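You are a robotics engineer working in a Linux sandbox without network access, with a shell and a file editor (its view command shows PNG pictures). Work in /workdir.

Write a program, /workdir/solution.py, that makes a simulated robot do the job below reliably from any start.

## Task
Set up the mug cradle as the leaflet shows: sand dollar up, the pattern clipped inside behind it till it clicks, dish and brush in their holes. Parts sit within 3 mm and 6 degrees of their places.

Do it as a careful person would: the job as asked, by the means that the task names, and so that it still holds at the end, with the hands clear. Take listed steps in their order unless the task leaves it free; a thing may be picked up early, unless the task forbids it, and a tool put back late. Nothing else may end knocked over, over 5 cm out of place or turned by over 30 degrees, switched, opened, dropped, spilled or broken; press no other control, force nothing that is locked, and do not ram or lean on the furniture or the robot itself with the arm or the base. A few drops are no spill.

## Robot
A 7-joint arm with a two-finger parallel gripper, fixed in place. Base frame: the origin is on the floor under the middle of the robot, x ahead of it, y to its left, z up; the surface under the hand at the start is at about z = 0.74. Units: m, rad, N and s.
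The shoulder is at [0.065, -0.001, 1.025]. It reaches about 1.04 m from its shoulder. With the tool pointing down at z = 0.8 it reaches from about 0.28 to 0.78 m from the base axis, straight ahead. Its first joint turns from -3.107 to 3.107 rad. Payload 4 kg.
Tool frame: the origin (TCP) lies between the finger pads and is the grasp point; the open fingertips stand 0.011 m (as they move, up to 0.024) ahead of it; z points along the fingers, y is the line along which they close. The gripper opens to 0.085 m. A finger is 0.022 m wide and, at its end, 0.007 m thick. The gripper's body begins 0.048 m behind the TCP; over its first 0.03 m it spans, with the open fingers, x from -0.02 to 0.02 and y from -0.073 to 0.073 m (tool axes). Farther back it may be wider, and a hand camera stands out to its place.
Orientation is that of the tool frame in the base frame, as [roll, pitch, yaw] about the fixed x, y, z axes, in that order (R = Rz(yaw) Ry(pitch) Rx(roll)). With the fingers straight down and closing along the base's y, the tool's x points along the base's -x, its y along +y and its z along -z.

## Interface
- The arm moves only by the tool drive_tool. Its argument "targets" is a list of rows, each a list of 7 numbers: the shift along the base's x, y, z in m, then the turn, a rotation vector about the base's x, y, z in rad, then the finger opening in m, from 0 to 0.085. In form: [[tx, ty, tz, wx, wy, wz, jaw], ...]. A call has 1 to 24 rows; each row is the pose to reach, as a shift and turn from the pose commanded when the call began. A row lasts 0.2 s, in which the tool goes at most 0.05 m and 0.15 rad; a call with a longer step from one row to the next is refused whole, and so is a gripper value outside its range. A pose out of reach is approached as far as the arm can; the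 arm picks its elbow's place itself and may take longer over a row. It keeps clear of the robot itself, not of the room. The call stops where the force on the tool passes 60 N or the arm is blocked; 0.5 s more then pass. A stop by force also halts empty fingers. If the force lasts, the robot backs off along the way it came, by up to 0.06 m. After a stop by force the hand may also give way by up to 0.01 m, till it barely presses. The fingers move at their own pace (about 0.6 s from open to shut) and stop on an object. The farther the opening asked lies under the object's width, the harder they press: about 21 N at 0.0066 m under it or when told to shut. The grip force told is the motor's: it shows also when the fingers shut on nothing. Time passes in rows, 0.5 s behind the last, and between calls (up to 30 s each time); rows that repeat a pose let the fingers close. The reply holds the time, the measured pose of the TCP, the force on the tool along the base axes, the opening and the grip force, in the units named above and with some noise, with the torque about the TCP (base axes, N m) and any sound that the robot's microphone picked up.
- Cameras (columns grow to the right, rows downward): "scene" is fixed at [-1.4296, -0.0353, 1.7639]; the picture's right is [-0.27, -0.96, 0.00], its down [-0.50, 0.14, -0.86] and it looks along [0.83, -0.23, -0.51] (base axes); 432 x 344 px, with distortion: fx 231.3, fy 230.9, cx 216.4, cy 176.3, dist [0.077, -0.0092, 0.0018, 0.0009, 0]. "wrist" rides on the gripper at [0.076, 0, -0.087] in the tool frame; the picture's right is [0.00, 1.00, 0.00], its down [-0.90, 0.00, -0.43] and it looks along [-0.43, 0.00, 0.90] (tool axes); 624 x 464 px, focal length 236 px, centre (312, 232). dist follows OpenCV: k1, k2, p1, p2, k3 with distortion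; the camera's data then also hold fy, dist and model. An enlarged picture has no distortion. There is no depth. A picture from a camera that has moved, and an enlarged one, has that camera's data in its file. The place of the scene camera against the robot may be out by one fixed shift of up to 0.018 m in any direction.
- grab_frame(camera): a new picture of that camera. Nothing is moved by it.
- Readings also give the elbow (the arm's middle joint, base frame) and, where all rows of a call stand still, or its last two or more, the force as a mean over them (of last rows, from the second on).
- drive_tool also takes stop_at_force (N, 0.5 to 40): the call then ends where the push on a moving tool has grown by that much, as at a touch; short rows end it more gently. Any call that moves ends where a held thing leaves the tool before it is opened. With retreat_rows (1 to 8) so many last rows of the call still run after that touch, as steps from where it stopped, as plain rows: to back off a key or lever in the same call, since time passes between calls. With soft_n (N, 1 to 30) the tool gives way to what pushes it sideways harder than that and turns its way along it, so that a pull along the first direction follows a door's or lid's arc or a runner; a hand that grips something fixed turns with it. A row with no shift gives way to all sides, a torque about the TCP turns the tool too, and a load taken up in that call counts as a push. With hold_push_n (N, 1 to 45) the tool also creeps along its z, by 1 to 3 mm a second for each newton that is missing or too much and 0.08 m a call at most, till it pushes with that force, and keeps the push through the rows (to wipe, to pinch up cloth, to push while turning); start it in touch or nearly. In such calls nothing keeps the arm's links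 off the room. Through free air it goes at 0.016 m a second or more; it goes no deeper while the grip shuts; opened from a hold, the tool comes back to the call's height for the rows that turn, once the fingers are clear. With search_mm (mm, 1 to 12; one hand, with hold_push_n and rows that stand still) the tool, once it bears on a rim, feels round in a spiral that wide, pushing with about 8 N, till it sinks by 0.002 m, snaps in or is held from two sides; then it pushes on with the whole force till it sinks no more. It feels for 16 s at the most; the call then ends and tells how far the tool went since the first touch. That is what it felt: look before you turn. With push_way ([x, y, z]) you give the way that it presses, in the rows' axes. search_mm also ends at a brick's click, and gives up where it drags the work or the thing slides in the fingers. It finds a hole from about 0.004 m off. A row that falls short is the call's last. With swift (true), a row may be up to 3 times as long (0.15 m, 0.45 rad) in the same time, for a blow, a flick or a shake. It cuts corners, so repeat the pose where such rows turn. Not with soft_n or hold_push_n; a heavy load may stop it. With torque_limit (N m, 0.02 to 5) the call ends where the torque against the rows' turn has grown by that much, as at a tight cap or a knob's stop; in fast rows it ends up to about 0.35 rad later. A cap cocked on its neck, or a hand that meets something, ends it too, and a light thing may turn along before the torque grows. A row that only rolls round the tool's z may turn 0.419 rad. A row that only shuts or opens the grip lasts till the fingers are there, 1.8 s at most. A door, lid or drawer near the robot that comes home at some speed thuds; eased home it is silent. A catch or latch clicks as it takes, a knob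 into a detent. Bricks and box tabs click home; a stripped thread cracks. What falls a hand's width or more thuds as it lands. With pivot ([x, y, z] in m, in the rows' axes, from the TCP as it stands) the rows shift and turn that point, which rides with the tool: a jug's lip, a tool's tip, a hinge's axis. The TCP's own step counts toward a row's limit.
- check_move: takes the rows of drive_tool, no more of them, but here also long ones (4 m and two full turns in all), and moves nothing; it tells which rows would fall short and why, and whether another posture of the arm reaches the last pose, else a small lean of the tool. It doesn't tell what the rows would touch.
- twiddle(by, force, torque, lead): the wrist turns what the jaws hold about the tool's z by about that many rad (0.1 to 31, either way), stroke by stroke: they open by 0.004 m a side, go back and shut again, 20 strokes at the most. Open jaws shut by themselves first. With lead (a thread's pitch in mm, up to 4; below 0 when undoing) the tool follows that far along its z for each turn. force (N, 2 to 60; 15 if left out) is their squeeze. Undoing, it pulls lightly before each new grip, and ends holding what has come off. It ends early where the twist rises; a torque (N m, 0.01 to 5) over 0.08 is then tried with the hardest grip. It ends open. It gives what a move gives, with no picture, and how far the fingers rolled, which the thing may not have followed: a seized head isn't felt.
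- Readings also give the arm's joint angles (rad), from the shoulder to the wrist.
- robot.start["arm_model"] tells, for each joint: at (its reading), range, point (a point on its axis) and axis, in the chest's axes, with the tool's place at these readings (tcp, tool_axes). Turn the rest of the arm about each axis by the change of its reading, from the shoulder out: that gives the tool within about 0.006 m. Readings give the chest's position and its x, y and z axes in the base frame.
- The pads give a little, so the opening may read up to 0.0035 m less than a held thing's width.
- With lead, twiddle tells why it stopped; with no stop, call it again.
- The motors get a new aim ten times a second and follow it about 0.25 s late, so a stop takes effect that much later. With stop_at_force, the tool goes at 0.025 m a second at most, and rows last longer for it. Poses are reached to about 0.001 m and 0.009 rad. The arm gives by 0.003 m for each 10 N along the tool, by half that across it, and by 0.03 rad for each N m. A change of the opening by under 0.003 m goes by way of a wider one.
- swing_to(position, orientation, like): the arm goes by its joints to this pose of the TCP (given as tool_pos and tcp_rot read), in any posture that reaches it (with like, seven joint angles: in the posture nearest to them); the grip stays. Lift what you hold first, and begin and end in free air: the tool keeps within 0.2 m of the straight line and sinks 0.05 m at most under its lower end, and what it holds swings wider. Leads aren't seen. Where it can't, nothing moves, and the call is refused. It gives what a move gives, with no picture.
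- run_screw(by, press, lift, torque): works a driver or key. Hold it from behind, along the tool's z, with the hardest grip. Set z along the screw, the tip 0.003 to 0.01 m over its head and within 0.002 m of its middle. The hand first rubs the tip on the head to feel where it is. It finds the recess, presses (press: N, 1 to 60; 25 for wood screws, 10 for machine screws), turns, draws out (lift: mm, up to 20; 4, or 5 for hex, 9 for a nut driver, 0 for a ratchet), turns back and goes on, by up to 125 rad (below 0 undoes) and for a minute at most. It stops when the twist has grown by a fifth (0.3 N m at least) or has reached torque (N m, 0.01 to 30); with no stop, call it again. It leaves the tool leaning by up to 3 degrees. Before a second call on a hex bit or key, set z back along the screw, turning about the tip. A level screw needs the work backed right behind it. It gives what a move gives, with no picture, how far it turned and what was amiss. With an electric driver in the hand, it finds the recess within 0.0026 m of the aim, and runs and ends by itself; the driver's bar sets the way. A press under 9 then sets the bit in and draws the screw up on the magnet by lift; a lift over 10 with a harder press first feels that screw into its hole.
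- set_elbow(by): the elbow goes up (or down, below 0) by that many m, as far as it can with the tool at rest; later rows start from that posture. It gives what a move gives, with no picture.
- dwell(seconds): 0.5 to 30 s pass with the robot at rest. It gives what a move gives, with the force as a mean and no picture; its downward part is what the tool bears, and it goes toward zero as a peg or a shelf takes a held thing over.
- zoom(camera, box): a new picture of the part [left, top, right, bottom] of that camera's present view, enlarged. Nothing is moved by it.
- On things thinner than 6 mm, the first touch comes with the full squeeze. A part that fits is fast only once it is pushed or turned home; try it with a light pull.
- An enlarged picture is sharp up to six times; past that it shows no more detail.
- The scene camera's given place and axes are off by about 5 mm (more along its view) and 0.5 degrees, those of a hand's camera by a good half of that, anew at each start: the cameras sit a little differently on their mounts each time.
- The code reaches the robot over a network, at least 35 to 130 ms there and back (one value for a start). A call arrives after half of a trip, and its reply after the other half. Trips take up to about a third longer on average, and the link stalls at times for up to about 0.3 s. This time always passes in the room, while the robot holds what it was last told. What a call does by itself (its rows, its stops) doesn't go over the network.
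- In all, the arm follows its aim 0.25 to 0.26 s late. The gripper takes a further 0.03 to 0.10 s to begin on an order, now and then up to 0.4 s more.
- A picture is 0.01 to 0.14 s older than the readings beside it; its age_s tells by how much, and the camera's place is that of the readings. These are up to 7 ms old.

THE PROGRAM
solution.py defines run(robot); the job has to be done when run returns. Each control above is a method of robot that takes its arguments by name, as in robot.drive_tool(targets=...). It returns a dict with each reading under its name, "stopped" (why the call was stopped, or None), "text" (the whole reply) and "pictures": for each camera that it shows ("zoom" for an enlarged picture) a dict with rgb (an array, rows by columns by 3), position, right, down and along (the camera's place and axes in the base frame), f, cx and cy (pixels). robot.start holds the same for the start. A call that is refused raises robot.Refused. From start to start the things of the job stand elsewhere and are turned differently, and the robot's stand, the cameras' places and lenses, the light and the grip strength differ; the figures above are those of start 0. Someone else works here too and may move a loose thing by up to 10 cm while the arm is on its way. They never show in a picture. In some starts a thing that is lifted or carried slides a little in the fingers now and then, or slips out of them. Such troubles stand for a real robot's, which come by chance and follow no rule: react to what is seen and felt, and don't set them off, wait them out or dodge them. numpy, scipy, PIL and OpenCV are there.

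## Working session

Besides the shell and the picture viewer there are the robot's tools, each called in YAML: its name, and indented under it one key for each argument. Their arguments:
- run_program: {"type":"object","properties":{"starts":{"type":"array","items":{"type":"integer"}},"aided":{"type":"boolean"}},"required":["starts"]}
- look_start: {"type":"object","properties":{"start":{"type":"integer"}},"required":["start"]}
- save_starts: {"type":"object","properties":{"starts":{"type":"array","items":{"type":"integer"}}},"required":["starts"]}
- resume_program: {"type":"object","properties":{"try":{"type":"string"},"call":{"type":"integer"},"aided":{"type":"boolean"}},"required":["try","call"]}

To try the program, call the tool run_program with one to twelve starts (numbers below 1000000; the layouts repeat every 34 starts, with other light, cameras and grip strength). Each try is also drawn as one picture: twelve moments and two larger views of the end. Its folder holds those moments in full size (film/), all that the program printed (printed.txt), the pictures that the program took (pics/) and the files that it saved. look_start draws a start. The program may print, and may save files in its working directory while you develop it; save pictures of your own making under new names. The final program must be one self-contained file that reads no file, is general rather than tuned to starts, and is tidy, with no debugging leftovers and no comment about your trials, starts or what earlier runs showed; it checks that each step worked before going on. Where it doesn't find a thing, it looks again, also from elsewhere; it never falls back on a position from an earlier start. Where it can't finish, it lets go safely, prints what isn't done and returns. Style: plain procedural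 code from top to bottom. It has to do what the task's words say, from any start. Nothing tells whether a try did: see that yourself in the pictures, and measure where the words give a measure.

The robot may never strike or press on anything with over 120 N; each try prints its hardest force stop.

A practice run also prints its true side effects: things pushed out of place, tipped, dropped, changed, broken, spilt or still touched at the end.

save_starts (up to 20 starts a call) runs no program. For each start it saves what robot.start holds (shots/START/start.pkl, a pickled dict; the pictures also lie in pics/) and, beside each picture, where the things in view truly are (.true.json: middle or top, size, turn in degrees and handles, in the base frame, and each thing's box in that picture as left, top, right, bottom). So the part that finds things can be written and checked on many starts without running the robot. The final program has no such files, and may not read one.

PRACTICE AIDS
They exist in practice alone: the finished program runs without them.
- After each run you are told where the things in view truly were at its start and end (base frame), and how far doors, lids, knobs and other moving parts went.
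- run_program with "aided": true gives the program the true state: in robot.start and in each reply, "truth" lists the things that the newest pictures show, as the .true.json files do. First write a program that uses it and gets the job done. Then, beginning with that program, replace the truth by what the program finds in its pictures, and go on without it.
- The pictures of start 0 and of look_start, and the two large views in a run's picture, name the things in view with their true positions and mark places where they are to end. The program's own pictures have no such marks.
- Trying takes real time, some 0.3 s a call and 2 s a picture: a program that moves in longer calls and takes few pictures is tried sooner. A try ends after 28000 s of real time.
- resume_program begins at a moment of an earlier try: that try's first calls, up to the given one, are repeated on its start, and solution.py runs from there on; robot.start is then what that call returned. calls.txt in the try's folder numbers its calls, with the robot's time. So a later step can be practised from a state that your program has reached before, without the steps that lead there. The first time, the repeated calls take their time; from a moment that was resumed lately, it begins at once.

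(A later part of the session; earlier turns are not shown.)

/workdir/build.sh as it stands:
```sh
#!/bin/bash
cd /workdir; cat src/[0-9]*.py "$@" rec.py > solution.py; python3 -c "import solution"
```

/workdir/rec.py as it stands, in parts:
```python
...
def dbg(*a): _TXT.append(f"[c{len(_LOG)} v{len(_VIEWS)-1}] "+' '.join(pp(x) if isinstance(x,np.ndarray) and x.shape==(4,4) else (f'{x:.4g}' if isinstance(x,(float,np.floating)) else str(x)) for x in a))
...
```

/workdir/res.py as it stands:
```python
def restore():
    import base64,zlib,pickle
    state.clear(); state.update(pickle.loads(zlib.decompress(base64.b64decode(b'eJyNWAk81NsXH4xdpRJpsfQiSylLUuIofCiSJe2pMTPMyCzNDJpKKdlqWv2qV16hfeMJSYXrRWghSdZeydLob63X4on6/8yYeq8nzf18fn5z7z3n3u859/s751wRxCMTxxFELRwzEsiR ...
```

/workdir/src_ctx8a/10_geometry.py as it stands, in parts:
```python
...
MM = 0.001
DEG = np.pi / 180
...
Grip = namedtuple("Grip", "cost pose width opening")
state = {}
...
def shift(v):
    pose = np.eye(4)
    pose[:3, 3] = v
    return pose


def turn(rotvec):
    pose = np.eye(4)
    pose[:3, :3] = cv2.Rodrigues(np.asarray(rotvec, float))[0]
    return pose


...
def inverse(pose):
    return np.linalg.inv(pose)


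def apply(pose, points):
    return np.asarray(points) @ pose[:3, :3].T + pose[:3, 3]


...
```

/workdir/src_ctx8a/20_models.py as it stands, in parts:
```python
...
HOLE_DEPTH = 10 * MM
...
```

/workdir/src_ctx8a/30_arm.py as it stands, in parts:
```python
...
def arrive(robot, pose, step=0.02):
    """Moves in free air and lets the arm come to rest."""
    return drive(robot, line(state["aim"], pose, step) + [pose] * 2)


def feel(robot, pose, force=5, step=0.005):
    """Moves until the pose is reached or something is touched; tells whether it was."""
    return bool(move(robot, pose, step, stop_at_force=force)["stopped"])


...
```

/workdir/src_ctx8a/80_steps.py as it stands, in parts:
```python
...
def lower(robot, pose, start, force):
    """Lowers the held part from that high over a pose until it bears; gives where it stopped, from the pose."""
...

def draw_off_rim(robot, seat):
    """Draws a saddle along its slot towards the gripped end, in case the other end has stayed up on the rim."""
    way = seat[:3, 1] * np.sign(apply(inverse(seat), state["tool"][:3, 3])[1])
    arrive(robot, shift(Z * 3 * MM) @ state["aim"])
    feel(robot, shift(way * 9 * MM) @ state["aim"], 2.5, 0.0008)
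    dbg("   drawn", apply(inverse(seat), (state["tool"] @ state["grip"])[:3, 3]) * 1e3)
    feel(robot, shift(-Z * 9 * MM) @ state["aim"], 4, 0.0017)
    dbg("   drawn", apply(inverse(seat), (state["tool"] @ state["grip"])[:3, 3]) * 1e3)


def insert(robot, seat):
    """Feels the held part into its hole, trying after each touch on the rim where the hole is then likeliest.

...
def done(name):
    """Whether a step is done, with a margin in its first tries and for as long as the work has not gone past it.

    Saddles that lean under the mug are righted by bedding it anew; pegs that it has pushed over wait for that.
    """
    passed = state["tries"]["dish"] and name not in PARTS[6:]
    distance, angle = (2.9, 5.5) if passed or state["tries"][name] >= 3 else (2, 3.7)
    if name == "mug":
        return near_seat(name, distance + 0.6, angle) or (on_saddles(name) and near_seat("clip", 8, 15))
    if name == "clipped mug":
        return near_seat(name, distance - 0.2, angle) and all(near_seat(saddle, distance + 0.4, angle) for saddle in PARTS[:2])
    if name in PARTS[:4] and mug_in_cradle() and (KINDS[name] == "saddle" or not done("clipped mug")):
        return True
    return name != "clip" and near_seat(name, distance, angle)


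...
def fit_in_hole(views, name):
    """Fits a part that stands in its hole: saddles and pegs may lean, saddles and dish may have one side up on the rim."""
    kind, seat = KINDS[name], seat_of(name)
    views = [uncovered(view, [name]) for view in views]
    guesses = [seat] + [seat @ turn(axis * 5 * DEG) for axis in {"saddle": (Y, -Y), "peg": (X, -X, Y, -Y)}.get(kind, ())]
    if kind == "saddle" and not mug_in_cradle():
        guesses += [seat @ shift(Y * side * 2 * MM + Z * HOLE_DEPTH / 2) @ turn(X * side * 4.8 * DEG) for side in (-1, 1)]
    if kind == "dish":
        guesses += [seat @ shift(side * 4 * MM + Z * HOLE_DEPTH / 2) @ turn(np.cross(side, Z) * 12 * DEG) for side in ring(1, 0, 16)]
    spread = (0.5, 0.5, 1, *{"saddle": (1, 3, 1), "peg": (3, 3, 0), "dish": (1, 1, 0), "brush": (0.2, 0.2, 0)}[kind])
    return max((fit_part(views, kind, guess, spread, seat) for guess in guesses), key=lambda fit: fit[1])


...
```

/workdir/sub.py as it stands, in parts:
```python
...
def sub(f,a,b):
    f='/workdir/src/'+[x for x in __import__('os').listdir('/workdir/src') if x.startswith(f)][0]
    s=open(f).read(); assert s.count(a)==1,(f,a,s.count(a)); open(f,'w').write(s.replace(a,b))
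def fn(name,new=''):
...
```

View /workdir/pics/a.png

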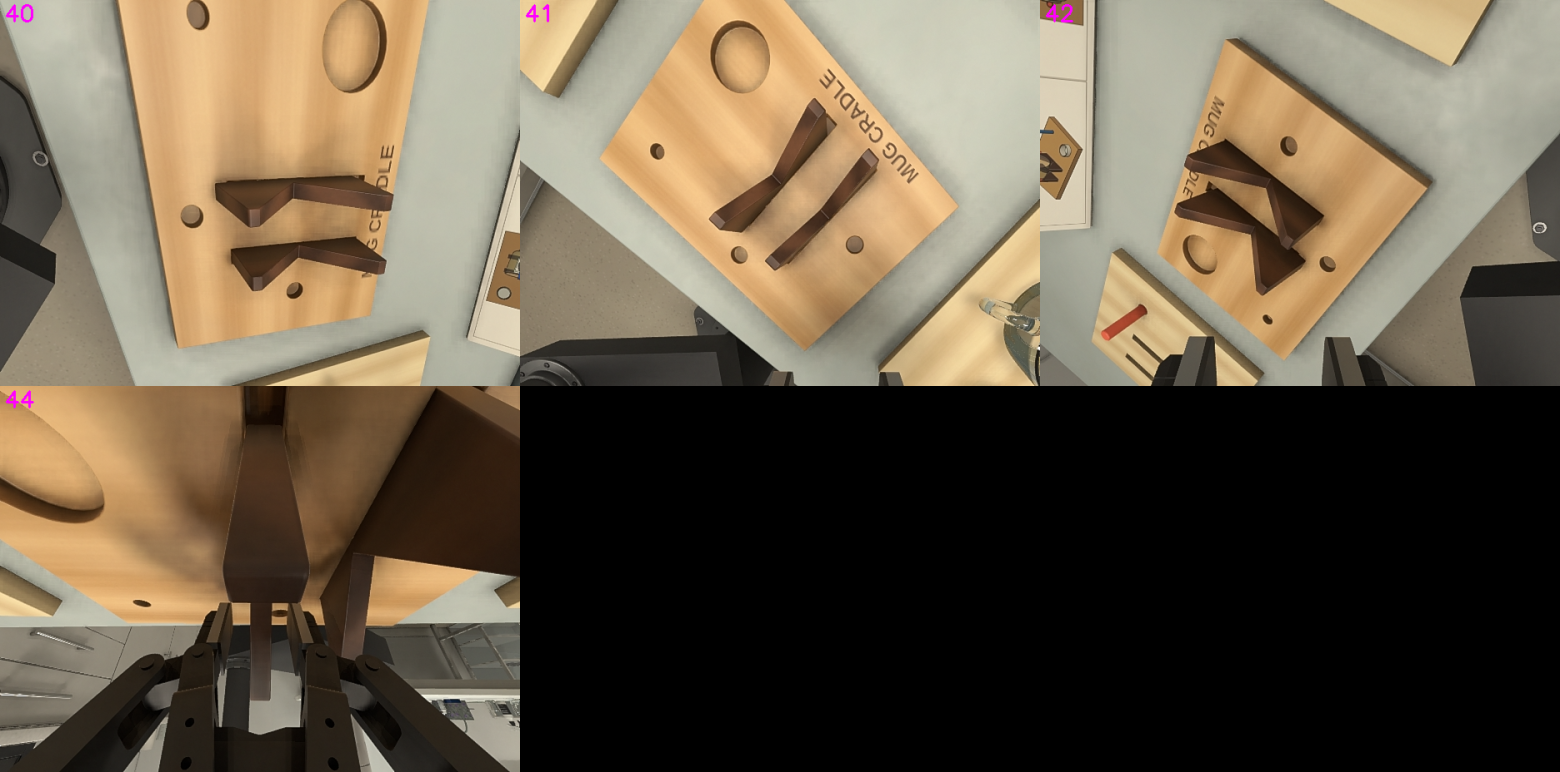

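```bash
cd /workdir && cat > e.py <<'EOF'
from sub import *
fn('draw_off_rim','''
def draw_off_rim(robot, seat):
    """Draws a saddle till its gripped end meets the end of the slot, in case the other has stayed up on the rim."""
    way = seat[:3, 1] * np.sign(apply(inverse(seat), state["tool"][:3, 3])[1])
    raised = shift(Z * 3 * MM) @ state["aim"]
    arrive(robot, raised)
    if not feel(robot, shift(way * 9 * MM) @ state["aim"], 2.5, 0.0008):
        arrive(robot, raised, 0.002)
    dbg("   drawn", apply(inverse(seat), (state["tool"] @ state["grip"])[:3, 3]) * 1e3)
    feel(robot, shift(-Z * 9 * MM) @ state["aim"], 4, 0.0017)
    dbg("   drawn", apply(inverse(seat), (state["tool"] @ state["grip"])[:3, 3]) * 1e3)
''')
sub('80','''        guesses += [seat @ shift(Y * side * 2 * MM + Z * HOLE_DEPTH / 2) @ turn(X * side * 4.8 * DEG) for side in (-1, 1)]
''','''        guesses += [seat @ shift(Y * off * MM + Z * HOLE_DEPTH / 2) @ turn(X * np.sign(off) * 4.8 * DEG) for off in (-10, -2, 2, 10)]
''')
sub('80','''    distance, angle = (2.9, 5.5) if passed or state["tries"][name] >= 3 else (2, 3.7)
''','''    distance, angle = (2.9, 5.5) if state["tries"][name] >= 3 else (2.6, 4.7) if passed else (2, 3.7)
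''')
EOF
python3 e.py && cat src/30_arm.py | sed -n 20,162p; grep -h "drawn" runs/05[3-4]*/dbg.txt runs/04[7-9]*/dbg.txt | head -30
```

```text
    joints = np.array(seed, float)
    for _ in range(40):
        tool, points, axes = forward(joints)
        error = np.r_[pose[:3, 3] - tool[:3, 3], 0.3 * rotvec_of(pose @ inverse(tool))]
        if np.linalg.norm(error) < 0.3 * MM:
            return joints
        jacobian = np.vstack([np.cross(axes, tool[:3, 3] - points).T, 0.3 * axes.T]) * weight
        step = weight * (jacobian.T @ np.linalg.solve(jacobian @ jacobian.T + 1e-4 * np.eye(6), error))
        joints = np.clip(joints + step * min(1, 0.5 / abs(step).max()), low + 0.08, high - 0.08)
    return None


def strain(joints):
    """How near a posture is to the joints' ends, a low elbow, a straight wrist or the robot's own mast."""
    low, high = state["arm"]["range"].T
    points = forward(joints)[1]
    room = box_distances(MAST, np.vstack([points[2], np.linspace(points[3], points[5], 5), points[6]])).min()
    return (np.sum(((2 * joints - low - high) / (high - low)) ** 8) + joints[2] ** 2 + np.exp(-(joints[5] / 0.3) ** 2)
            + (max(0.1 - room, 0) / 0.035) ** 2)


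def postures(pose):
    """The elbow-up postures that reach a pose, the easiest first."""
    wrist = pose[:3, 3] - 0.31 * pose[:3, 2] - state["shoulder"]
    bend = np.arccos(np.clip((wrist @ wrist - 0.421 ** 2 - 0.314 ** 2) / (2 * 0.421 * 0.314), -0.8, 0.98))
    lean = angle_between(wrist, Z) - np.arctan2(0.314 * np.sin(bend), 0.421 + 0.314 * np.cos(bend))
    seed = np.array([bearing(wrist), lean, 0, bend, 0, 0, 0])
    tool, _, axes = forward(seed)
    local = frame(np.zeros(3), axes[4], np.cross(axes[5], axes[4]))
    a, b, c = Rotation.from_matrix((inverse(local) @ pose @ inverse(tool) @ local)[:3, :3]).as_euler("ZYZ")
    c *= np.sign(axes[4] @ axes[6])
    found = []
    for angles in ([a, b, c], [a + np.pi, -b, c + np.pi]):
        seed[4:] = (np.array(angles) + np.pi) % (2 * np.pi) - np.pi
        joints = solve_joints(pose, seed)
        if joints is not None:
            found.append(joints)
    return sorted(found, key=strain)


def eased(tool):
    """The pose, leaned about its TCP as far as is needed to keep the elbow bent."""
    axis = unit(np.cross(Z, tool[:3, :3].T @ (tool[:3, 3] - state["shoulder"])))
    for _ in range(25):
        if np.linalg.norm(apply(tool, -0.31 * Z) - state["shoulder"]) > 0.724:
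            tool = tool @ turn(axis * DEG)
    return tool


def note(reply):
    """Keeps the readings of a reply."""
    tool = shift(reply["tool_pos"])
    tool[:3, :3] = Rotation.from_euler("xyz", reply["tcp_rot"]).as_matrix()
    state.update(tool=tool, joints=np.array(reply["joint angles"]), opening=reply["opening"],
                 force=np.array(reply.get("mean force", reply["contact_force"])))
    state.pop("first picture", None)
    sound = str(reply.get("heard"))
    if "snap" in sound or "pop" in sound:
        state.update(clicked=sound.rfind("snap") > sound.rfind("pop"), popped=state["popped"] or "pop" in sound)
    return reply


def check_hold(reply):
    name = state["held"]
    if name and (reply["opening"] < state["way"]["grip"].width * 0.5 or "left the tool" in reply["text"]):
        state["seen"][name] = state["tool"] @ state["grip"]
        state["lost"].add(name)
        state.update(held=None, aim=state["tool"] if reply["stopped"] else state["aim"])
        raise Trouble(f"the {name} slipped out of the fingers")


def point_of_stop(poses):
    """The commanded pose after a stop: on the line of the rows, as far along as the tool got."""
    fine = [pose for a, b in zip(poses, poses[1:]) for pose in line(a, b, 0.5 * MM)]
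    nearest = min(fine, key=lambda pose: gap(pose, state["tool"]) @ np.array([1, 0.1]))
    return nearest if gap(nearest, state["tool"]) @ np.array([1, 0.1]) < 4 * MM else state["tool"]


def drive(robot, poses, **options):
    """Drives the tool through the poses, one to a row; ends early where a call is stopped."""
    for first in range(0, len(poses), 24):
        part, aim = poses[first:first + 24], state["aim"]
        rows = [np.r_[p[:3, 3] - aim[:3, 3], rotvec_of(p @ inverse(aim)), state["jaw"]].tolist() for p in part]
        reply = note(robot.drive_tool(targets=rows, **options))
        astray = reply["stopped"] or "out of reach" in reply["text"]
        state["aim"] = point_of_stop([aim] + part) if astray else part[-1]
        check_hold(reply)
        if astray:
            break
    return reply


def line(start, end, step=0.04):
    """Poses along the straight way from start to end."""
    distance, angle = gap(start, end)
    count = max(1, int(np.ceil(max(distance / step, angle / 0.13))))
    twist = rotvec_of(inverse(start) @ end)
    return [shift((end[:3, 3] - start[:3, 3]) * k) @ start @ turn(twist * k) for k in np.arange(1, count + 1) / count]


def move(robot, pose, step=0.04, **options):
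    return drive(robot, line(state["aim"], pose, step), **options)


def arrive(robot, pose, step=0.02):
    """Moves in free air and lets the arm come to rest."""
    return drive(robot, line(state["aim"], pose, step) + [pose] * 2)


def feel(robot, pose, force=5, step=0.005):
    """Moves until the pose is reached or something is touched; tells whether it was."""
    return bool(move(robot, pose, step, stop_at_force=force)["stopped"])


def true_aim(pose):
    """The pose to ask for so that the tool, with the error that it has now, reaches one close by."""
    return state["aim"] @ inverse(state["tool"]) @ pose


def set_jaw(robot, opening, rows=2):
    state["jaw"] = opening
    return drive(robot, [state["aim"]] * rows)


def begin(robot):
    start = robot.start
    model = {key: np.array(start["arm_model"][key], float) for key in ("at", "range", "point", "axis", "tcp", "tool_axes")}
    model["axis"] = unit(model["axis"])
    model["tool"] = frame(model["tcp"], model["tool_axes"][2], model["tool_axes"][0])
    axes = np.array(start["chest axes"], float)
    state.clear()
    state.update(arm=model, chest=frame(start["chest position"], axes[2], axes[0]), jaw=WIDE, table=TABLE,
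                 seen={}, lost=set(PARTS), held=None, clicked=False, popped=False,
                 tries=dict.fromkeys(KINDS, 0), misses=[], cleared=[], boards=np.zeros((0, 3)))
    state["shoulder"] = apply(state["chest"], [*model["point"][0, :2], model["point"][1, 2]])
    note(start)
    state["aim"] = state["tool"]
    picture = start["pictures"].get("wrist") or robot.grab_frame(camera="wrist")["pictures"]["wrist"]
    state["lens"] = {"f": picture["f"], "centre": np.array([picture["cx"], picture["cy"]]),
                     "size": np.array(picture["rgb"].shape[1::-1])}
    state["eye"] = inverse(state["tool"]) @ camera_of(picture)


[c78 v13]    drawn [ 1.44 -2.52  5.3 ]
[c79 v13]    drawn [ 0.98 -2.26 -0.19]
[c41 v13]    drawn [-0.27 -2.04  6.62]
[c42 v13]    drawn [-0.49 -1.69  0.32]
[c127 v39]    drawn [ 0.45 -8.95  4.96]
[c128 v39]    drawn [ 0.21 -8.57  2.  ]
[c154 v45]    drawn [ 0.42 -8.4   5.36]
[c155 v45]    drawn [ 0.24 -8.61  2.05]
[c76 v18]    drawn [-0.1  -2.22  0.72]
[c46 v16]    drawn [-0.1   1.1   1.79]
[c70 v19]    drawn [-0.58 -2.53  4.64]
[c71 v19]    drawn [-0.31 -2.37  1.02]
[c77 v22]    drawn [-0.02 -2.42  6.52]
[c78 v22]    drawn [-0.01 -1.99  0.12]
```

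```bash
cd /workdir && cat mkres.py; cat x.py
```

```text
# mkres.py RUN VIEW : writes res.py with that view's state; prints the call to resume at
from dev import *
import base64,zlib
r=loadrun(sys.argv[1])[int(sys.argv[2])]
open('/workdir/res.py','w').write(f'''
def restore():
    import base64,zlib,pickle
    state.clear(); state.update(pickle.loads(zlib.decompress(base64.b64decode({base64.b64encode(zlib.compress(r['state']))!r}))))
''')
print('call',r['call'])

def survey(robot):
    keep={k:state[k] for k in ('tool','joints','opening','force','aim')}
    restore(); state.update(keep); state['jaw']=0; state.pop('first picture',None); state['tries']['mug']=0
    state['way']['grip']=Grip(**vars(state['way']['grip']))
```

```bash
cd /workdir && python3 mkres.py 054_start183 39 && cat > x.py <<'EOF'

def survey(robot):
    keep={k:state[k] for k in ('tool','joints','opening','force','aim')}
    restore(); state.update(keep); state['jaw']=0; state.pop('first picture',None)
    state['way']['grip']=Grip(**vars(state['way']['grip']))

# provoke a tilted dish once, to practise the redo
_insert=insert
def insert(robot,seat):
    if state['held']=='dish' and state['tries']['dish']==1:
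        lower(robot,shift(state['base'][:3,0]*0.005)@seat,0.045,4)
        state["grip"] = inverse(state["tool"]) @ seat
        return
    _insert(robot,seat)
EOF
./build.sh res.py x.py
```

```text
call 119
```

resume_program:
  try: "054_start183"
  call: 119
  aided: true

```text
start 183: the program ran to its end; ended at 770 s after 294 calls; force stops 0; side effects: none; picture: runs/055_start183/film.png
truly, at the start (base frame, m): cradle base middle [0.26, 0.391, 0.75], turned 132.0 degrees; notched saddle middle [0.03, 0.711, 0.779], turned -49.0 degrees; red peg middle [0.073, 0.57, 0.787], turned -49.0 degrees; notched saddle middle [0.07, 0.666, 0.779], turned -49.0 degrees; red peg middle [0.164, 0.648, 0.787], turned -49.0 degrees; frosted glass mug middle [0.503, 0.253, 0.805], turned -23.0 degrees; paint dish middle [0.469, 0.144, 0.77], turned -43.0 degrees; chubby blue brush middle [0.539, 0.086, 0.821], turned -43.0 degrees; pattern clip middle [0.658, 0.238, 0.816], turned -43.0 degrees; cradle parts board middle [0.076, 0.658, 0.749], turned -49.0 degrees; leaflet middle [0.515, 0.633, 0.873], turned -41.0 degrees; mug board middle [0.53, 0.21, 0.789], turned -43.0 degrees
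truly, at the end (base frame, m): cradle base middle [0.214, 0.382, 0.75], turned 133.0 degrees; notched saddle middle [0.223, 0.391, 0.784], turned 133.0 degrees; red peg middle [0.169, 0.317, 0.791], turned -103.0 degrees; notched saddle middle [0.26, 0.35, 0.784], turned -47.0 degrees; red peg middle [0.285, 0.323, 0.791], turned -55.0 degrees; frosted glass mug middle [0.229, 0.358, 0.834], turned 57.0 degrees; paint dish middle [0.469, 0.143, 0.77], turned -43.0 degrees; chubby blue brush middle [0.538, 0.086, 0.821], turned -42.0 degrees; pattern clip middle [0.655, 0.24, 0.816], turned -42.0 degrees; mug board middle [0.53, 0.209, 0.789], turned -43.0 degrees; orange t-shirt middle [0.902, 0.465, 0.781], its own corners (two of the hem, then the upper outer ends) [[0.912, 0.43, 0.745], [0.874, 0.477, 0.746], [0.814, 0.513, 0.745], [0.972, 0.445, 0.745]], the middle of its top edge [0.873, 0.484, 0.802], 16% lying open; grey shirt basket middle [0.893, 0.469, 0.77], turned -45.0 degrees
Trouble: the place is out of reach.
Trouble: the place is out of reach.
Trouble: the place is out of reach.
Trouble: the place is out of reach.
Trouble: the place is out of reach.
Trouble: the place is out of reach.
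Trouble: the place is out of reach.
Trouble: the place is out of reach.
Trouble: the place is out of reach.
Trouble: the place is out of reach.
Not done: clip, dish, brush.
```

```bash
cd /workdir && python3 sm.py 055 | cut -c1-230; grep -v travel runs/055*/dbg.txt | head -30 | cut -c1-130; grep -v travel runs/055*/dbg.txt | sed -n '/PLAN dish/,$p' | grep -v "inspect [rfhc]" | cut -c1-130
```

```text
[c4 v0] track base True [-0.1 -0.1 -0. ] [ 0.  0. -0.] 0.9515
[c7 v0]    tap [-0.26  5.26 17.86] [-0.1 -0.8  0.2]
[c10 v0]    tap [0.85 0.05 1.53] [-0.7 -0.4  0.3]
[c13 v0]    drawn [-0.2  -2.96  5.88]
[c14 v0]    drawn [-0.17 -1.21  1.73]
[c22 v3] track base True [-0.5 -0.  -0. ] [-0. -0. -0.] 0.8229
[c22 v3] inspect rear saddle [ 0.5  0.2 -0.9] [-0.   0.1  0. ] 0.9954
[c22 v3] inspect front saddle [0.7 2.6 4. ] [4.4 0.1 0. ] 0.9854
[c22 v3] PLAN front saddle False 1.808 [  0.  -27.2  44.8] [180.  30.  90.] [ 1.    0.87 -0.    1.24 -0.15  1.61 -0.23] [ 1.01  0.
[c24 v4] look at front saddle [-0.1 -1.1 -0.1] [-0.  0. -0.] 0.7402
[c27 v5] look at front saddle [0.3 0.3 0. ] [ 0.  -0.   0.1] 0.6852
[c29 v5] gripped 0.0121 [ 0.07 -0.09 -0.11]
[c32 v6] track base True [ 0.3 -0.2 -0. ] [ 0. -0. -0.] 0.9206
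[c35 v6]    tap [0.66 5.65 8.97] [0.1 0.3 0.6]
[c38 v6]    tap [ 0.17 -0.3  -0.45] [0.3 0.1 0.3]
[c46 v9] track base True [ 0.1  0.3 -0. ] [-0.  -0.   0.1] 0.8101
[c46 v9] inspect rear saddle [ 0.4 -0.1 -1.3] [0.1 0.  0.1] 0.9931
[c46 v9] inspect front saddle [ 0.5 -1.  -1.1] [-0.4 -0.   0.2] 0.9957
[c46 v9] PLAN foot peg False 0.6399 [ 0.   1.4 69.8] [180.  15.  90.] [ 1.29  0.91  0.    0.97 -0.27  1.21 -1.72] [ 0.7   0.49  0.
[c48 v10] look at foot peg [ 0.2 -0.3 -0. ] [-0. -0.  0.] 1
[c52 v10] gripped 0.0163 [ 0.02 -0.11 -0.02]
[c55 v11] track base False [-0.7  0.1 -0. ] [ 0.  0. -0.] 1
[c58 v11]    tap [ 1.88  4.12 10.04] [-0.2 -0.6  1. ]
[c61 v11]    tap [0.05 0.34 0.32] [ 0.4  0.2 -0.3]
[c69 v14] track base True [-0.2  0.2 -0. ] [-0.  0. -0.] 0.8046
[c69 v14] inspect rear saddle [ 0.1 -0.4 -0.9] [-0.5  0.1  0.1] 0.9862
[c69 v14] inspect front saddle [ 0.2 -0.4 -1. ] [0.1 0.  0.1] 0.9978
[c69 v14] inspect foot peg [-0.1 -0.2 -0.2] [-0.3  0.1 -0. ] 0.9802
[c69 v14] PLAN handle peg False 0.64 [ 0.  0. 70.] [180.   0.  90.] [ 1.55  0.75 -0.    1.27  0.    1.12  0.03] [ 1.13  0.34 -0.  
[c71 v15] look at handle peg [ 0. -0.  0.] [ 0. -0. -0.] 1Traceback (most recent call last):
  File "/workdir/sm.py", line 9, in <module>
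    if taps: out[-1]+=f'{taps}'
             ~~~^^^^
IndexError: list index out of range
```

```bash
cd /workdir && sed -n '/PLAN mug/,$p' runs/055*/dbg.txt | head -120 | cut -c1-190
```

```text
[c98 v22] PLAN mug False 1.286 [-52.7  13.1  91.6] [-173.9  -34.8 -103.5] [ 0.14  0.51  0.03  1.84 -0.95  0.67  1.6 ] [1.43 0.91 0.   1.15 0.63 1.65 0.55]
[c98 v22] travel 14 0 0.01154 [ 0.14  0.51  0.03  1.84 -0.95  0.67  1.6 ]
[c100 v23] look at mug [ 0.1 -0.1 -0. ] [-0. -0. -0.] 1
[c103 v24] look at mug [-0.   0.1  0. ] [-0. -0. -0.] 0.9268
[c105 v24] gripped 0.006 [-0.16  0.46  0.21]
[c106 v24] travel 29 0.32 0.002999 [1.43 0.91 0.   1.15 0.62 1.66 0.55]
[c109 v25] track base True [ 1.2  0.4 -0. ] [-0. -0. -0.] 1
[c110 v26] in hand [-0.   0.3  0.5] [ 0.4 -1.  -2.3] 1
[c112 v27] in hand [-0.2 -0.4  0.3] [-0.6 -0.1 -1. ] 0.8955
[c114 v28] in hand [-0.2 -0.2  0.2] [-0.2  0.1 -1.1] 0.9851
[c117 v28]    set down [ 0.27 -0.33 -0.24] [ 1.  -0.9 -1.2]
[c119 v28] travel 14 0 0.002219 [1.58 0.41 0.   1.47 0.45 1.52 2.14]
[c121 v29] travel 18 0 0.06061 [ 0.67  0.29  0.    1.66 -0.18  1.22  1.25]
[c123 v30] travel 9 0 0.08354 [-0.31  0.21  0.    2.17 -0.77  1.25  2.01]
[c125 v31] track base True [-0.9 -0.4 -0. ] [ 0.  -0.   0.1] 0.8381
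[c125 v31] inspect rear saddle [-0.3 -0.1 -0.6] [-0.4  0.3  0.4] 0.9785
[c125 v31] inspect front saddle [0.  0.2 1. ] [ 0.4 -1.1 -0.1] 0.8154
[c125 v31] inspect foot peg [-0.  -0.1  0.1] [-0.6  0.1 -0. ] 0.9912
[c125 v31] inspect handle peg [-0.1 -0.1  0.4] [0.1 0.3 0. ] 0.7492
[c125 v31] inspect mug [0.6 0.2 1. ] [0.  0.  2.3] 0.9631
[c125 v31] travel 14 0 0.03167 [0.65 0.49 0.   1.42 0.48 1.03 1.03]
[c127 v32] travel 10 0 0.0687 [ 0.25  0.75 -0.    0.98 -0.13  1.38  0.81]
[c129 v33] travel 13 0 0.04558 [-0.02  0.38  0.    1.8  -0.84  0.78  0.3 ]
[c131 v34] detect clip [656.3 236.8 837.7] [ -6.2  -0.4 -42.4] 0.8532
[c131 v34] PLAN clip False 3.151 [ 0.  -5.5 28.8] [-180.  -30.   90.] [ 0.29  0.64  0.02  1.4  -0.32  0.77  0.75] [1.61 1.11 0.   0.81 0.57 1.96 0.73]
[c131 v34] travel 11 0 0.02584 [ 0.29  0.64  0.02  1.4  -0.32  0.77  0.75]
[c133 v35] look at clip [-0.2  0.   0. ] [-0.   0.  -0.2] 0.9652
[c136 v36] look at clip [ 0.  -0.3 -0. ] [ 0.  -0.   0.1] 0.9645
[c138 v36] gripped 0.0165 [-0.04 -0.1   0.19]
[c139 v36] travel 22 0.38 -0.04 [1.61 1.12 0.   0.81 0.57 1.96 0.73]
[c141 v37] track base False [0.  0.1 0. ] [ 0. -0.  1.] 0.02041
[c141 v37] travel 16 0 0.004102 [1.82 0.41 0.   1.31 0.42 1.66 1.93]
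[c143 v38] travel 19 0 0.01988 [ 0.86  0.32  0.    1.48 -0.17  1.37  1.2 ]
[c145 v39] travel 14 0 0.02971 [-0.21  0.06  0.    2.1  -0.7   1.36  1.41]
[c147 v40] find base [213.7 382.9 760. ] [ -0.   -0.  132.9] 0.6061
[c147 v40] TROUBLE the place is out of reach
[c148 v40] TROUBLE the place is out of reach
[c149 v40] travel 15 0 0.002972 [ 0.29  0.63  0.02  1.39 -0.31  0.79  0.74]
[c151 v41] in hand [ 0.8  3.5 -3.9] [ 3.  -0.8 -0.3] 0.8663
[c153 v42] in hand [-0.1 -0.   0. ] [-0.   0.1  0.1] 0.8547
[c155 v43] in hand [ 0.  0. -0.] [ 0. -0. -0.] 0.8721
[c156 v44] in hand [-0.  -0.  -0.1] [-0.  0.  0.] 0.8779
[c158 v45] in hand [0.1 0.  0.1] [ 0.1 -0.1 -0.1] 0.9128
[c160 v46] in hand [-0.  0. -0.] [ 0. -0.  0.] 0.907
[c163 v46]    set down [ 0.87 -0.77  1.03] [-0.3  0.   0.4]
[c165 v46] travel 12 0 0.03005 [0.65 0.49 0.   1.42 0.48 1.02 1.03]
[c167 v47] travel 10 0 0.06814 [ 0.25  0.75 -0.    0.98 -0.13  1.37  0.81]
[c169 v48] travel 8 0 0.03522 [-0.22  0.55  0.    1.74 -1.01  0.98  1.57]
[c171 v49] detect clip [655.7 238.2 837.9] [ -7.5  -0.2 -42.7] 0.883
[c171 v49] PLAN clip False 3.615 [ 0.  -5.5 28.8] [-180.  -30.   90.] [ 0.29  0.65  0.01  1.37 -0.29  0.8   0.71] [1.68 1.09 0.   0.87 0.52 1.96 0.66]
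[c171 v49] travel 8 0 0.02314 [ 0.29  0.65  0.01  1.37 -0.29  0.8   0.71]
[c173 v50] look at clip [ 0.  -0.1 -0. ] [-0.   0.  -0.1] 0.9589
[c176 v51] look at clip [-0.1  0.1  0. ] [ 0.  -0.   0.1] 0.959
[c178 v51] gripped 0.016 [ 0.02 -0.07  0.04]
[c179 v51] TROUBLE the place is out of reach
[c180 v51] TROUBLE the place is out of reach
[c181 v51] travel 6 0 0.002975 [ 0.29  0.63  0.01  1.37 -0.28  0.82  0.71]
[c183 v52] in hand [-0.1  0.1  0.1] [0.2 0.1 0. ] 0.9437
[c185 v53] in hand [-0.  0. -0.] [ 0.  0. -0.] 0.958
[c187 v54] in hand [ 0. -0.  0.] [ 0. -0. -0.] 0.9167
[c188 v55] in hand [-0.  -0.  -0.1] [ 0. -0.  0.] 0.9155
[c190 v56] in hand [-0.   0.   0.1] [0. 0. 0.] 0.9296
[c192 v57] in hand [ 0.  0. -0.] [ 0. -0.  0.] 0.9437
[c195 v57]    set down [ 0.12  0.27 -0.06] [ 0.4 -0.2  1.3]
[c197 v57] travel 12 0 0.02629 [0.66 0.49 0.   1.42 0.48 1.02 1.03]
[c199 v58] travel 10 0 0.06769 [ 0.25  0.75 -0.    0.98 -0.13  1.37  0.81]
[c201 v59] travel 8 0 0.03562 [-0.21  0.55  0.    1.74 -1.01  0.98  1.56]
[c203 v60] detect clip [655.6 238.2 838.2] [ -7.6  -0.3 -42.1] 0.8502
[c203 v60] PLAN clip False 3.518 [ 0.  -5.5 28.8] [-180.  -30.   90.] [ 0.29  0.65  0.01  1.37 -0.29  0.8   0.72] [1.68 1.09 0.   0.87 0.52 1.96 0.66]
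[c203 v60] travel 8 0 0.02329 [ 0.29  0.65  0.01  1.37 -0.29  0.8   0.72]
[c205 v61] look at clip [-0.1 -0.1 -0. ] [-0.   0.1 -0.4] 0.962
[c208 v62] look at clip [-0.2  0.1  0. ] [ 0.  -0.   0.1] 0.9474
[c210 v62] gripped 0.0159 [-0.23 -0.04  0.02]
[c211 v62] TROUBLE the place is out of reach
[c212 v62] TROUBLE the place is out of reach
[c213 v62] travel 6 0 0.002977 [ 0.29  0.63  0.01  1.37 -0.28  0.82  0.71]
[c215 v63] in hand [0.  0.1 0.2] [ 1.  -0.1 -0.3] 0.9225
[c217 v64] in hand [-0. -0.  0.] [ 0. -0.  0.] 0.8951
[c219 v65] in hand [ 0.  0. -0.] [0. 0. 0.] 0.9091
[c220 v66] in hand [ 0.  -0.  -0.2] [ 0. -0.  0.] 0.9091
[c222 v67] in hand [-0.   0.   0.2] [-0.  0.  0.] 0.9021
[c224 v68] in hand [-0. -0.  0.] [ 0.  0. -0.] 0.8951
[c227 v68]    set down [ 0.67 -0.66  0.13] [-0.8  1.   1. ]
[c229 v68] travel 12 0 0.02491 [0.66 0.49 0.   1.42 0.48 1.02 1.03]
[c231 v69] travel 10 0 0.06738 [ 0.25  0.75 -0.    0.98 -0.13  1.37  0.81]
[c233 v70] travel 8 0 0.03588 [-0.21  0.55  0.    1.74 -1.01  0.98  1.56]
[c235 v71] detect clip [655.7 239.4 838.2] [ -7.6  -0.1 -42. ] 0.8267
[c235 v71] PLAN clip False 3.501 [ 0.  -5.5 28.8] [-180.  -30.   90.] [ 0.29  0.65  0.01  1.36 -0.29  0.81  0.72] [1.68 1.09 0.   0.87 0.52 1.96 0.66]
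[c235 v71] travel 8 0 0.02316 [ 0.29  0.65  0.01  1.36 -0.29  0.81  0.72]
[c237 v72] look at clip [0.  0.1 0. ] [-0.   0.  -0.2] 0.9748
[c240 v73] look at clip [-0.1 -0.2 -0. ] [-0.  0. -0.] 0.9617
[c242 v73] gripped 0.0162 [-0.01  0.09  0.17]
[c243 v73] TROUBLE the place is out of reach
[c244 v73] TROUBLE the place is out of reach
[c245 v73] travel 6 0 0.002981 [ 0.29  0.64  0.01  1.36 -0.29  0.83  0.72]
[c247 v74] in hand [-0.3  0.1 -0. ] [-0.1  0.2 -0.3] 0.922
[c249 v75] in hand [-0.  0. -0.] [0. 0. 0.] 0.9291
[c251 v76] in hand [-0.   0.   0.2] [ 0. -0. -0.] 0.9291
[c252 v77] in hand [-0.1  0.1  0.2] [0. 0. 0.] 0.9433
[c254 v78] in hand [ 0.1 -0.1 -0.4] [-0.  -0.1  0. ] 0.9143
[c256 v79] in hand [-0.  0. -0.] [-0.   0.   0.1] 0.9214
[c259 v79]    set down [ 0.1   0.49 -0.02] [0.  0.2 0.1]
[c261 v79] travel 9 0 0.02432 [-0.08  0.42  0.    1.83 -0.95  0.81  0.75]
[c263 v80] travel 10 0 0.02442 [ 0.31  0.69 -0.    1.09 -0.07  1.28  0.4 ]
[c265 v81] travel 12 0 0.073 [0.66 0.49 0.   1.42 0.48 1.02 1.03]
[c267 v82] detect clip [655.5 239.  837.9] [ -7.6  -0.1 -41.9] 0.8814
[c267 v82] PLAN clip False 3.533 [ 0.  -5.5 28.8] [-180.  -30.   90.] [ 0.29  0.65  0.01  1.36 -0.29  0.81  0.72] [1.68 1.09 0.   0.87 0.52 1.96 0.66]
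[c267 v82] travel 12 0 0.02575 [ 0.29  0.65  0.01  1.36 -0.29  0.81  0.72]
[c269 v83] look at clip [-0.3 -0.3 -0. ] [-0.   0.  -0.2] 0.9652
[c272 v84] look at clip [ 0.1 -0.  -0. ] [ 0. -0.  0.] 0.9614
[c274 v84] gripped 0.0161 [ 0.12 -0.12 -0.05]
[c275 v84] TROUBLE the place is out of reach
[c276 v84] TROUBLE the place is out of reach
[c277 v84] travel 6 0 0.002975 [ 0.29  0.64  0.02  1.36 -0.28  0.83  0.71]
[c279 v85] in hand [-0.1 -0.1  0.2] [-0.   0.1 -0.1] 0.9366
[c281 v86] in hand [-0.  -0.  -0.2] [0. 0. 0.] 0.9441
[c283 v87] in hand [-0. -0.  0.] [ 0. -0. -0.] 0.9291
[c284 v88] in hand [0.  0.  0.2] [ 0. -0.  0.] 0.9291
[c286 v89] in hand [-0.  -0.  -0.2] [-0.  0. -0.] 0.9296
[c288 v90] in hand [ 0. -0.  0.] [ 0. -0. -0.] 0.9296
```

```bash
cd /workdir && sed -n 138,149p runs/055*/log.txt | cut -c1-260; cat src/60_travel.py
```

```text
138 drive 2  t519.4 p[0.6555, 0.2362, 0.8661] F[0.0, 0.1, -0.4] M[-0.03, 0.02, 0.0] o0.0165 g38.3 q[ 0.3  0.7  0.1  1.5 -0.4  0.6  0.9]  ['mean force: [-0.04, -0.1, 0.19]'] take/close_in/set_jaw/drive
139 drive 8  t521.6 p[0.6553, 0.2372, 0.9342] F[-0.1, -0.2, 0.0] M[-0.01, -0.02, 0.01] o0.0165 g39.2 q[ 0.3  0.6  0.1  1.4 -0.4  0.8  0.8]   deliver/carry/lift/drive
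140 drive 24  t527.3 p[0.1946, 0.4826, 0.9128] F[1.7, 1.2, 0.8] M[0.02, -0.04, 0.1] o0.0165 g38.4 q[1.7 1.1 0.2 0.8 0.5 1.9 0.8]  ['mean force: [0.96, 1.39, 0.71]'] carry/come_over/travel/drive
141 zoom 0 {'camera': 'wrist', 'box': [3, 0, 586, 434]}  install/deliver/carry/snap
142 drive 18  t532.3 p[0.0781, 0.4261, 1.0877] F[0.0, 0.4, 0.9] M[-0.03, 0.02, 0.0] o0.0165 g38.9 q[ 1.6  0.4 -0.3  1.3  0.5  1.7  1.8]  ['mean force: [0.0, -0.32, 0.07]'] look_round/look_from/travel/drive
143 zoom 0 {'camera': 'wrist', 'box': [111, 0, 533, 314]}  carry/find_base/look_round/snap
144 drive 21  t537.4 p[0.302, 0.363, 1.0473] F[-0.1, -0.5, -0.9] M[0.0, 0.04, 0.0] o0.0165 g38.9 q[ 0.9  0.3  0.1  1.5 -0.2  1.4  1.2]  ['mean force: [0.08, 0.14, 0.09]'] look_round/look_from/travel/drive
145 zoom 0 {'camera': 'wrist', 'box': [69, 0, 571, 373]}  carry/find_base/look_round/snap
146 drive 16  t541.4 p[0.3097, 0.1482, 1.0431] F[-0.7, -0.5, 0.2] M[0.0, 0.0, -0.01] o0.0165 g39.1 q[ 0.2  0.   0.4  2.1 -0.7  1.4  1.4]  ['mean force: [0.1, 0.15, -0.07]'] look_round/look_from/travel/drive
147 zoom 0 {'camera': 'wrist', 'box': [103, 0, 578, 353]}  carry/find_base/look_round/snap
148 drive 9  t544.6 p[0.3083, 0.1473, 1.1127] F[-0.4, -0.1, 0.8] M[-0.01, -0.04, -0.02] o0.0165 g38.4 q[ 0.2 -0.   0.4  2.  -0.7  1.5  1.2]   deliver/carry/lift/drive
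149 drive 9  t547.0 p[0.3092, 0.1482, 1.184] F[0.1, 0.1, 0.2] M[-0.02, -0.01, 0.03] o0.0165 g38.9 q[ 0.2 -0.1  0.4  1.7 -0.7  1.7  1.1]   attempt/put_back/lift/drive
# ---------------------------------------------------------------- moving through free air

def obstacles(skip=()):
    clouds = [apply(pose, surface_points(KINDS[name])) for name, pose in state["seen"].items() if name not in skip]
    return np.vstack(clouds + [np.zeros((1, 3))])


def hand_boxes(opening):
    """Boxes round fingers, knuckles, palm, camera and wrist, as low and high corners in the tool frame."""
    half, tip = opening / 2, fingertip(opening)
    wide = 0.06 + 0.15 * opening
    return np.array([[(-0.011, half, tip - 0.04), (0.011, half + 0.011, tip)],
                     [(-0.011, -half - 0.011, tip - 0.04), (0.011, -half, tip)],
                     [(-0.018, half, -0.048), (0.018, half + 0.031, tip - 0.038)],
                     [(-0.018, -half - 0.031, -0.048), (0.018, -half, tip - 0.038)],
                     [(-0.02, -wide, -0.11), (0.02, wide, -0.048)],
                     [(-0.038, -0.045, -0.15), (0.038, 0.045, -0.075)],
                     [(0.03, -0.045, -0.135), (0.098, 0.045, -0.075)],
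                     [(-0.045, -0.045, -0.36), (0.045, 0.045, -0.15)]])


def headroom(points):
    """The height of points over the boards, and over the leaflet that leans behind the cradle."""
    offset = points - state["middle"]
    behind, aside = offset @ state["back"], offset @ np.cross(Z, state["back"])
    leaflet = np.clip((behind - 0.17) * 1.37, 0, 0.28) * (abs(aside) < 0.28)
    return points[..., 2] - state["table"] - np.maximum(leaflet, BOARD_THICK)


def clearance(tool, opening, cloud, gripping=False):
    """How far the hand stays from the cloud and from what lies under it.

    The fingers may come nearer than the rest, and for gripping they may go down to the table.
    """
    boxes = hand_boxes(opening)
    corners = apply(tool, boxes[:, np.indices((2, 2, 2)).reshape(3, -1).T, np.arange(3)])
    heights = headroom(corners)
    if gripping:
        heights[:4] = corners[:4, :, 2] - state["table"]
    room = np.minimum(box_distances(boxes, apply(inverse(tool), cloud)), heights.min(1))
    return min(4 * max(room[:2].min(), 0), room[:2].min() + 8 * MM, room[2:].min())


def loaded_clearance(tool, cloud):
    """The clearance of the hand together with what it holds."""
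    room = clearance(tool, max(state["opening"], state["jaw"]), cloud)
    if state["held"]:
        load, part = surface_points(KINDS[state["held"]]), tool @ state["grip"]
        bounds = np.array([[piece.min(0), piece.max(0)] for piece in body(KINDS[state["held"]])])
        room = min(room, box_distances(bounds, apply(inverse(part), cloud)).min(), headroom(apply(part, load)).min())
    return room


def path_clearance(path):
    cloud = obstacles()
    return np.array([loaded_clearance(forward(joints)[0], cloud) for joints in path])


def raised(joints, height):
    """A posture like the given one with the TCP at least that high, drawn in or out as reach demands."""
    tool = forward(joints)[0]
    if tool[2, 3] >= height:
        return joints
    outward = unit((tool[:3, 3] - state["shoulder"]) * [1, 1, 0])
    for pull in (0, -0.03, 0.03, -0.06, 0.06, -0.1, -0.15):
        found = solve_joints(shift(Z * (height - tool[2, 3]) + outward * pull) @ tool, joints)
        if found is not None and found[3] > 0.3:
            return found
    return joints


def joint_path(corners, pace):
    """Postures through the corners, a row apart, with a gentle start and end."""
    fine = np.vstack([np.linspace(a, b, 12) for a, b in zip(corners, corners[1:])])
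    tools = [forward(joints)[0] for joints in fine]
    steps = np.array([gap(a, b) for a, b in zip(tools, tools[1:])]) / [0.044, 0.135]
    rows = np.r_[0, np.cumsum(np.maximum(steps.max(1), abs(np.diff(fine, axis=0)).max(1) / 0.15))] / pace
    count = int(np.ceil(rows[-1])) + 2
    speed = np.minimum(1, np.minimum(np.arange(1, count + 1), np.arange(count, 0, -1)) / 3)
    marks = np.cumsum(speed) / speed.sum() * rows[-1]
    return np.column_stack([np.interp(marks, rows, column) for column in fine.T])


def raise_elbow(robot):
    if abs(state["joints"][2] * np.sin(state["joints"][1])) > 0.4:
        check_hold(note(robot.set_elbow(by=0.3)))


def swing(robot, poses, path):
    """Follows a path by the joints, in stages; a stage that the robot refuses is driven instead."""
    ends = np.linspace(-1, len(path) - 1, len(path) // 8 + 2).astype(int)
    for last, row in zip(ends, ends[1:]):
        orientation = Rotation.from_matrix(poses[row][:3, :3]).as_euler("xyz").tolist()
        try:
            reply = note(robot.swing_to(position=poses[row][:3, 3].tolist(), orientation=orientation, like=path[row].tolist()))
            state["aim"] = state["tool"] if reply["stopped"] else poses[row]
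            check_hold(reply)
        except robot.Refused:
            reply = drive(robot, line(state["aim"], poses[last + 1]) + poses[last + 2:row + 1])
        if reply["stopped"]:
            raise Trouble("the arm met something on its way")


def travel(robot, pose, joints):
    """Takes the tool over everything on the table to a pose, arriving in the given posture."""
    raise_elbow(robot)
    start, best = state["joints"], (-1, None)
    ends = path_clearance([start, joints])
    for height in (0, 0.2, 0.26, 0.32, 0.38):
        level = state["table"] + height
        path = joint_path([start, raised(start, level), raised(joints, level), joints], 0.8 if state["held"] else 1)
        tips = np.array([forward(q)[0][:3, 3] for q in path])
        away = np.linalg.norm(tips[:, None] - [state["tool"][:3, 3], pose[:3, 3]], axis=2)
        margin = np.min(path_clearance(path) - np.minimum(0.04, (ends + 0.2 * away).min(1) - 0.003))
        if margin > best[0]:
            best = (margin, path)
        if margin > 0:
            break
    path = best[1]
    poses = [forward(q)[0] for q in path[:-1]] + [pose]
    dbg("travel", len(path), height, best[0], joints)
    if start[5] * joints[5] < 0:
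        swing(robot, poses, path)
    elif drive(robot, poses + [pose] * 2)["stopped"]:
        raise Trouble("the arm met something on its way")
    elif gap(state["tool"], pose) @ np.array([1, 0.1]) > 0.006 or abs(state["joints"] - joints)[4:].max() > 2:
        nearest = int(np.argmin([gap(state["tool"], p) @ np.array([1, 0.3]) for p in poses]))
        swing(robot, poses[nearest:], path[nearest:])


def effort(joints, origin):
    """The cost of going to a posture from another."""
    return strain(joints) + 0.15 * abs(joints - origin).max() + 0.6 * (joints[5] * origin[5] < 0)


def look_from(robot, place, target, roll=None):
    """Brings the camera to a place, or as near to it as it reaches, facing the target."""
    sight = inverse(frame(state["eye"][:3, 3], [-0.2, 0, 1], X))
    cloud, best = obstacles(), (np.inf, None, None)
    for pull in (0, 0.04, -0.04, 0.08, -0.08, 0.12, 0.18, -0.14, 0.26):
        origin = place - heading(bearing(place)) * pull
        for angle in np.arange(-180, 180, 20) * DEG:
            cost = 12 * abs(pull) + (0 if roll is None else abs(angle - roll))
            tool = frame(origin, target - origin, heading(bearing(place) + angle)) @ sight
            if cost < best[0] and loaded_clearance(tool, cloud) > 0.03:
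                for joints in postures(tool):
                    best = min(best, (cost + effort(joints, state["joints"]), tool, joints), key=lambda way: way[0])
    if best[1] is None:
        raise Trouble("no place to look from is in reach")
    travel(robot, best[1], best[2])
```

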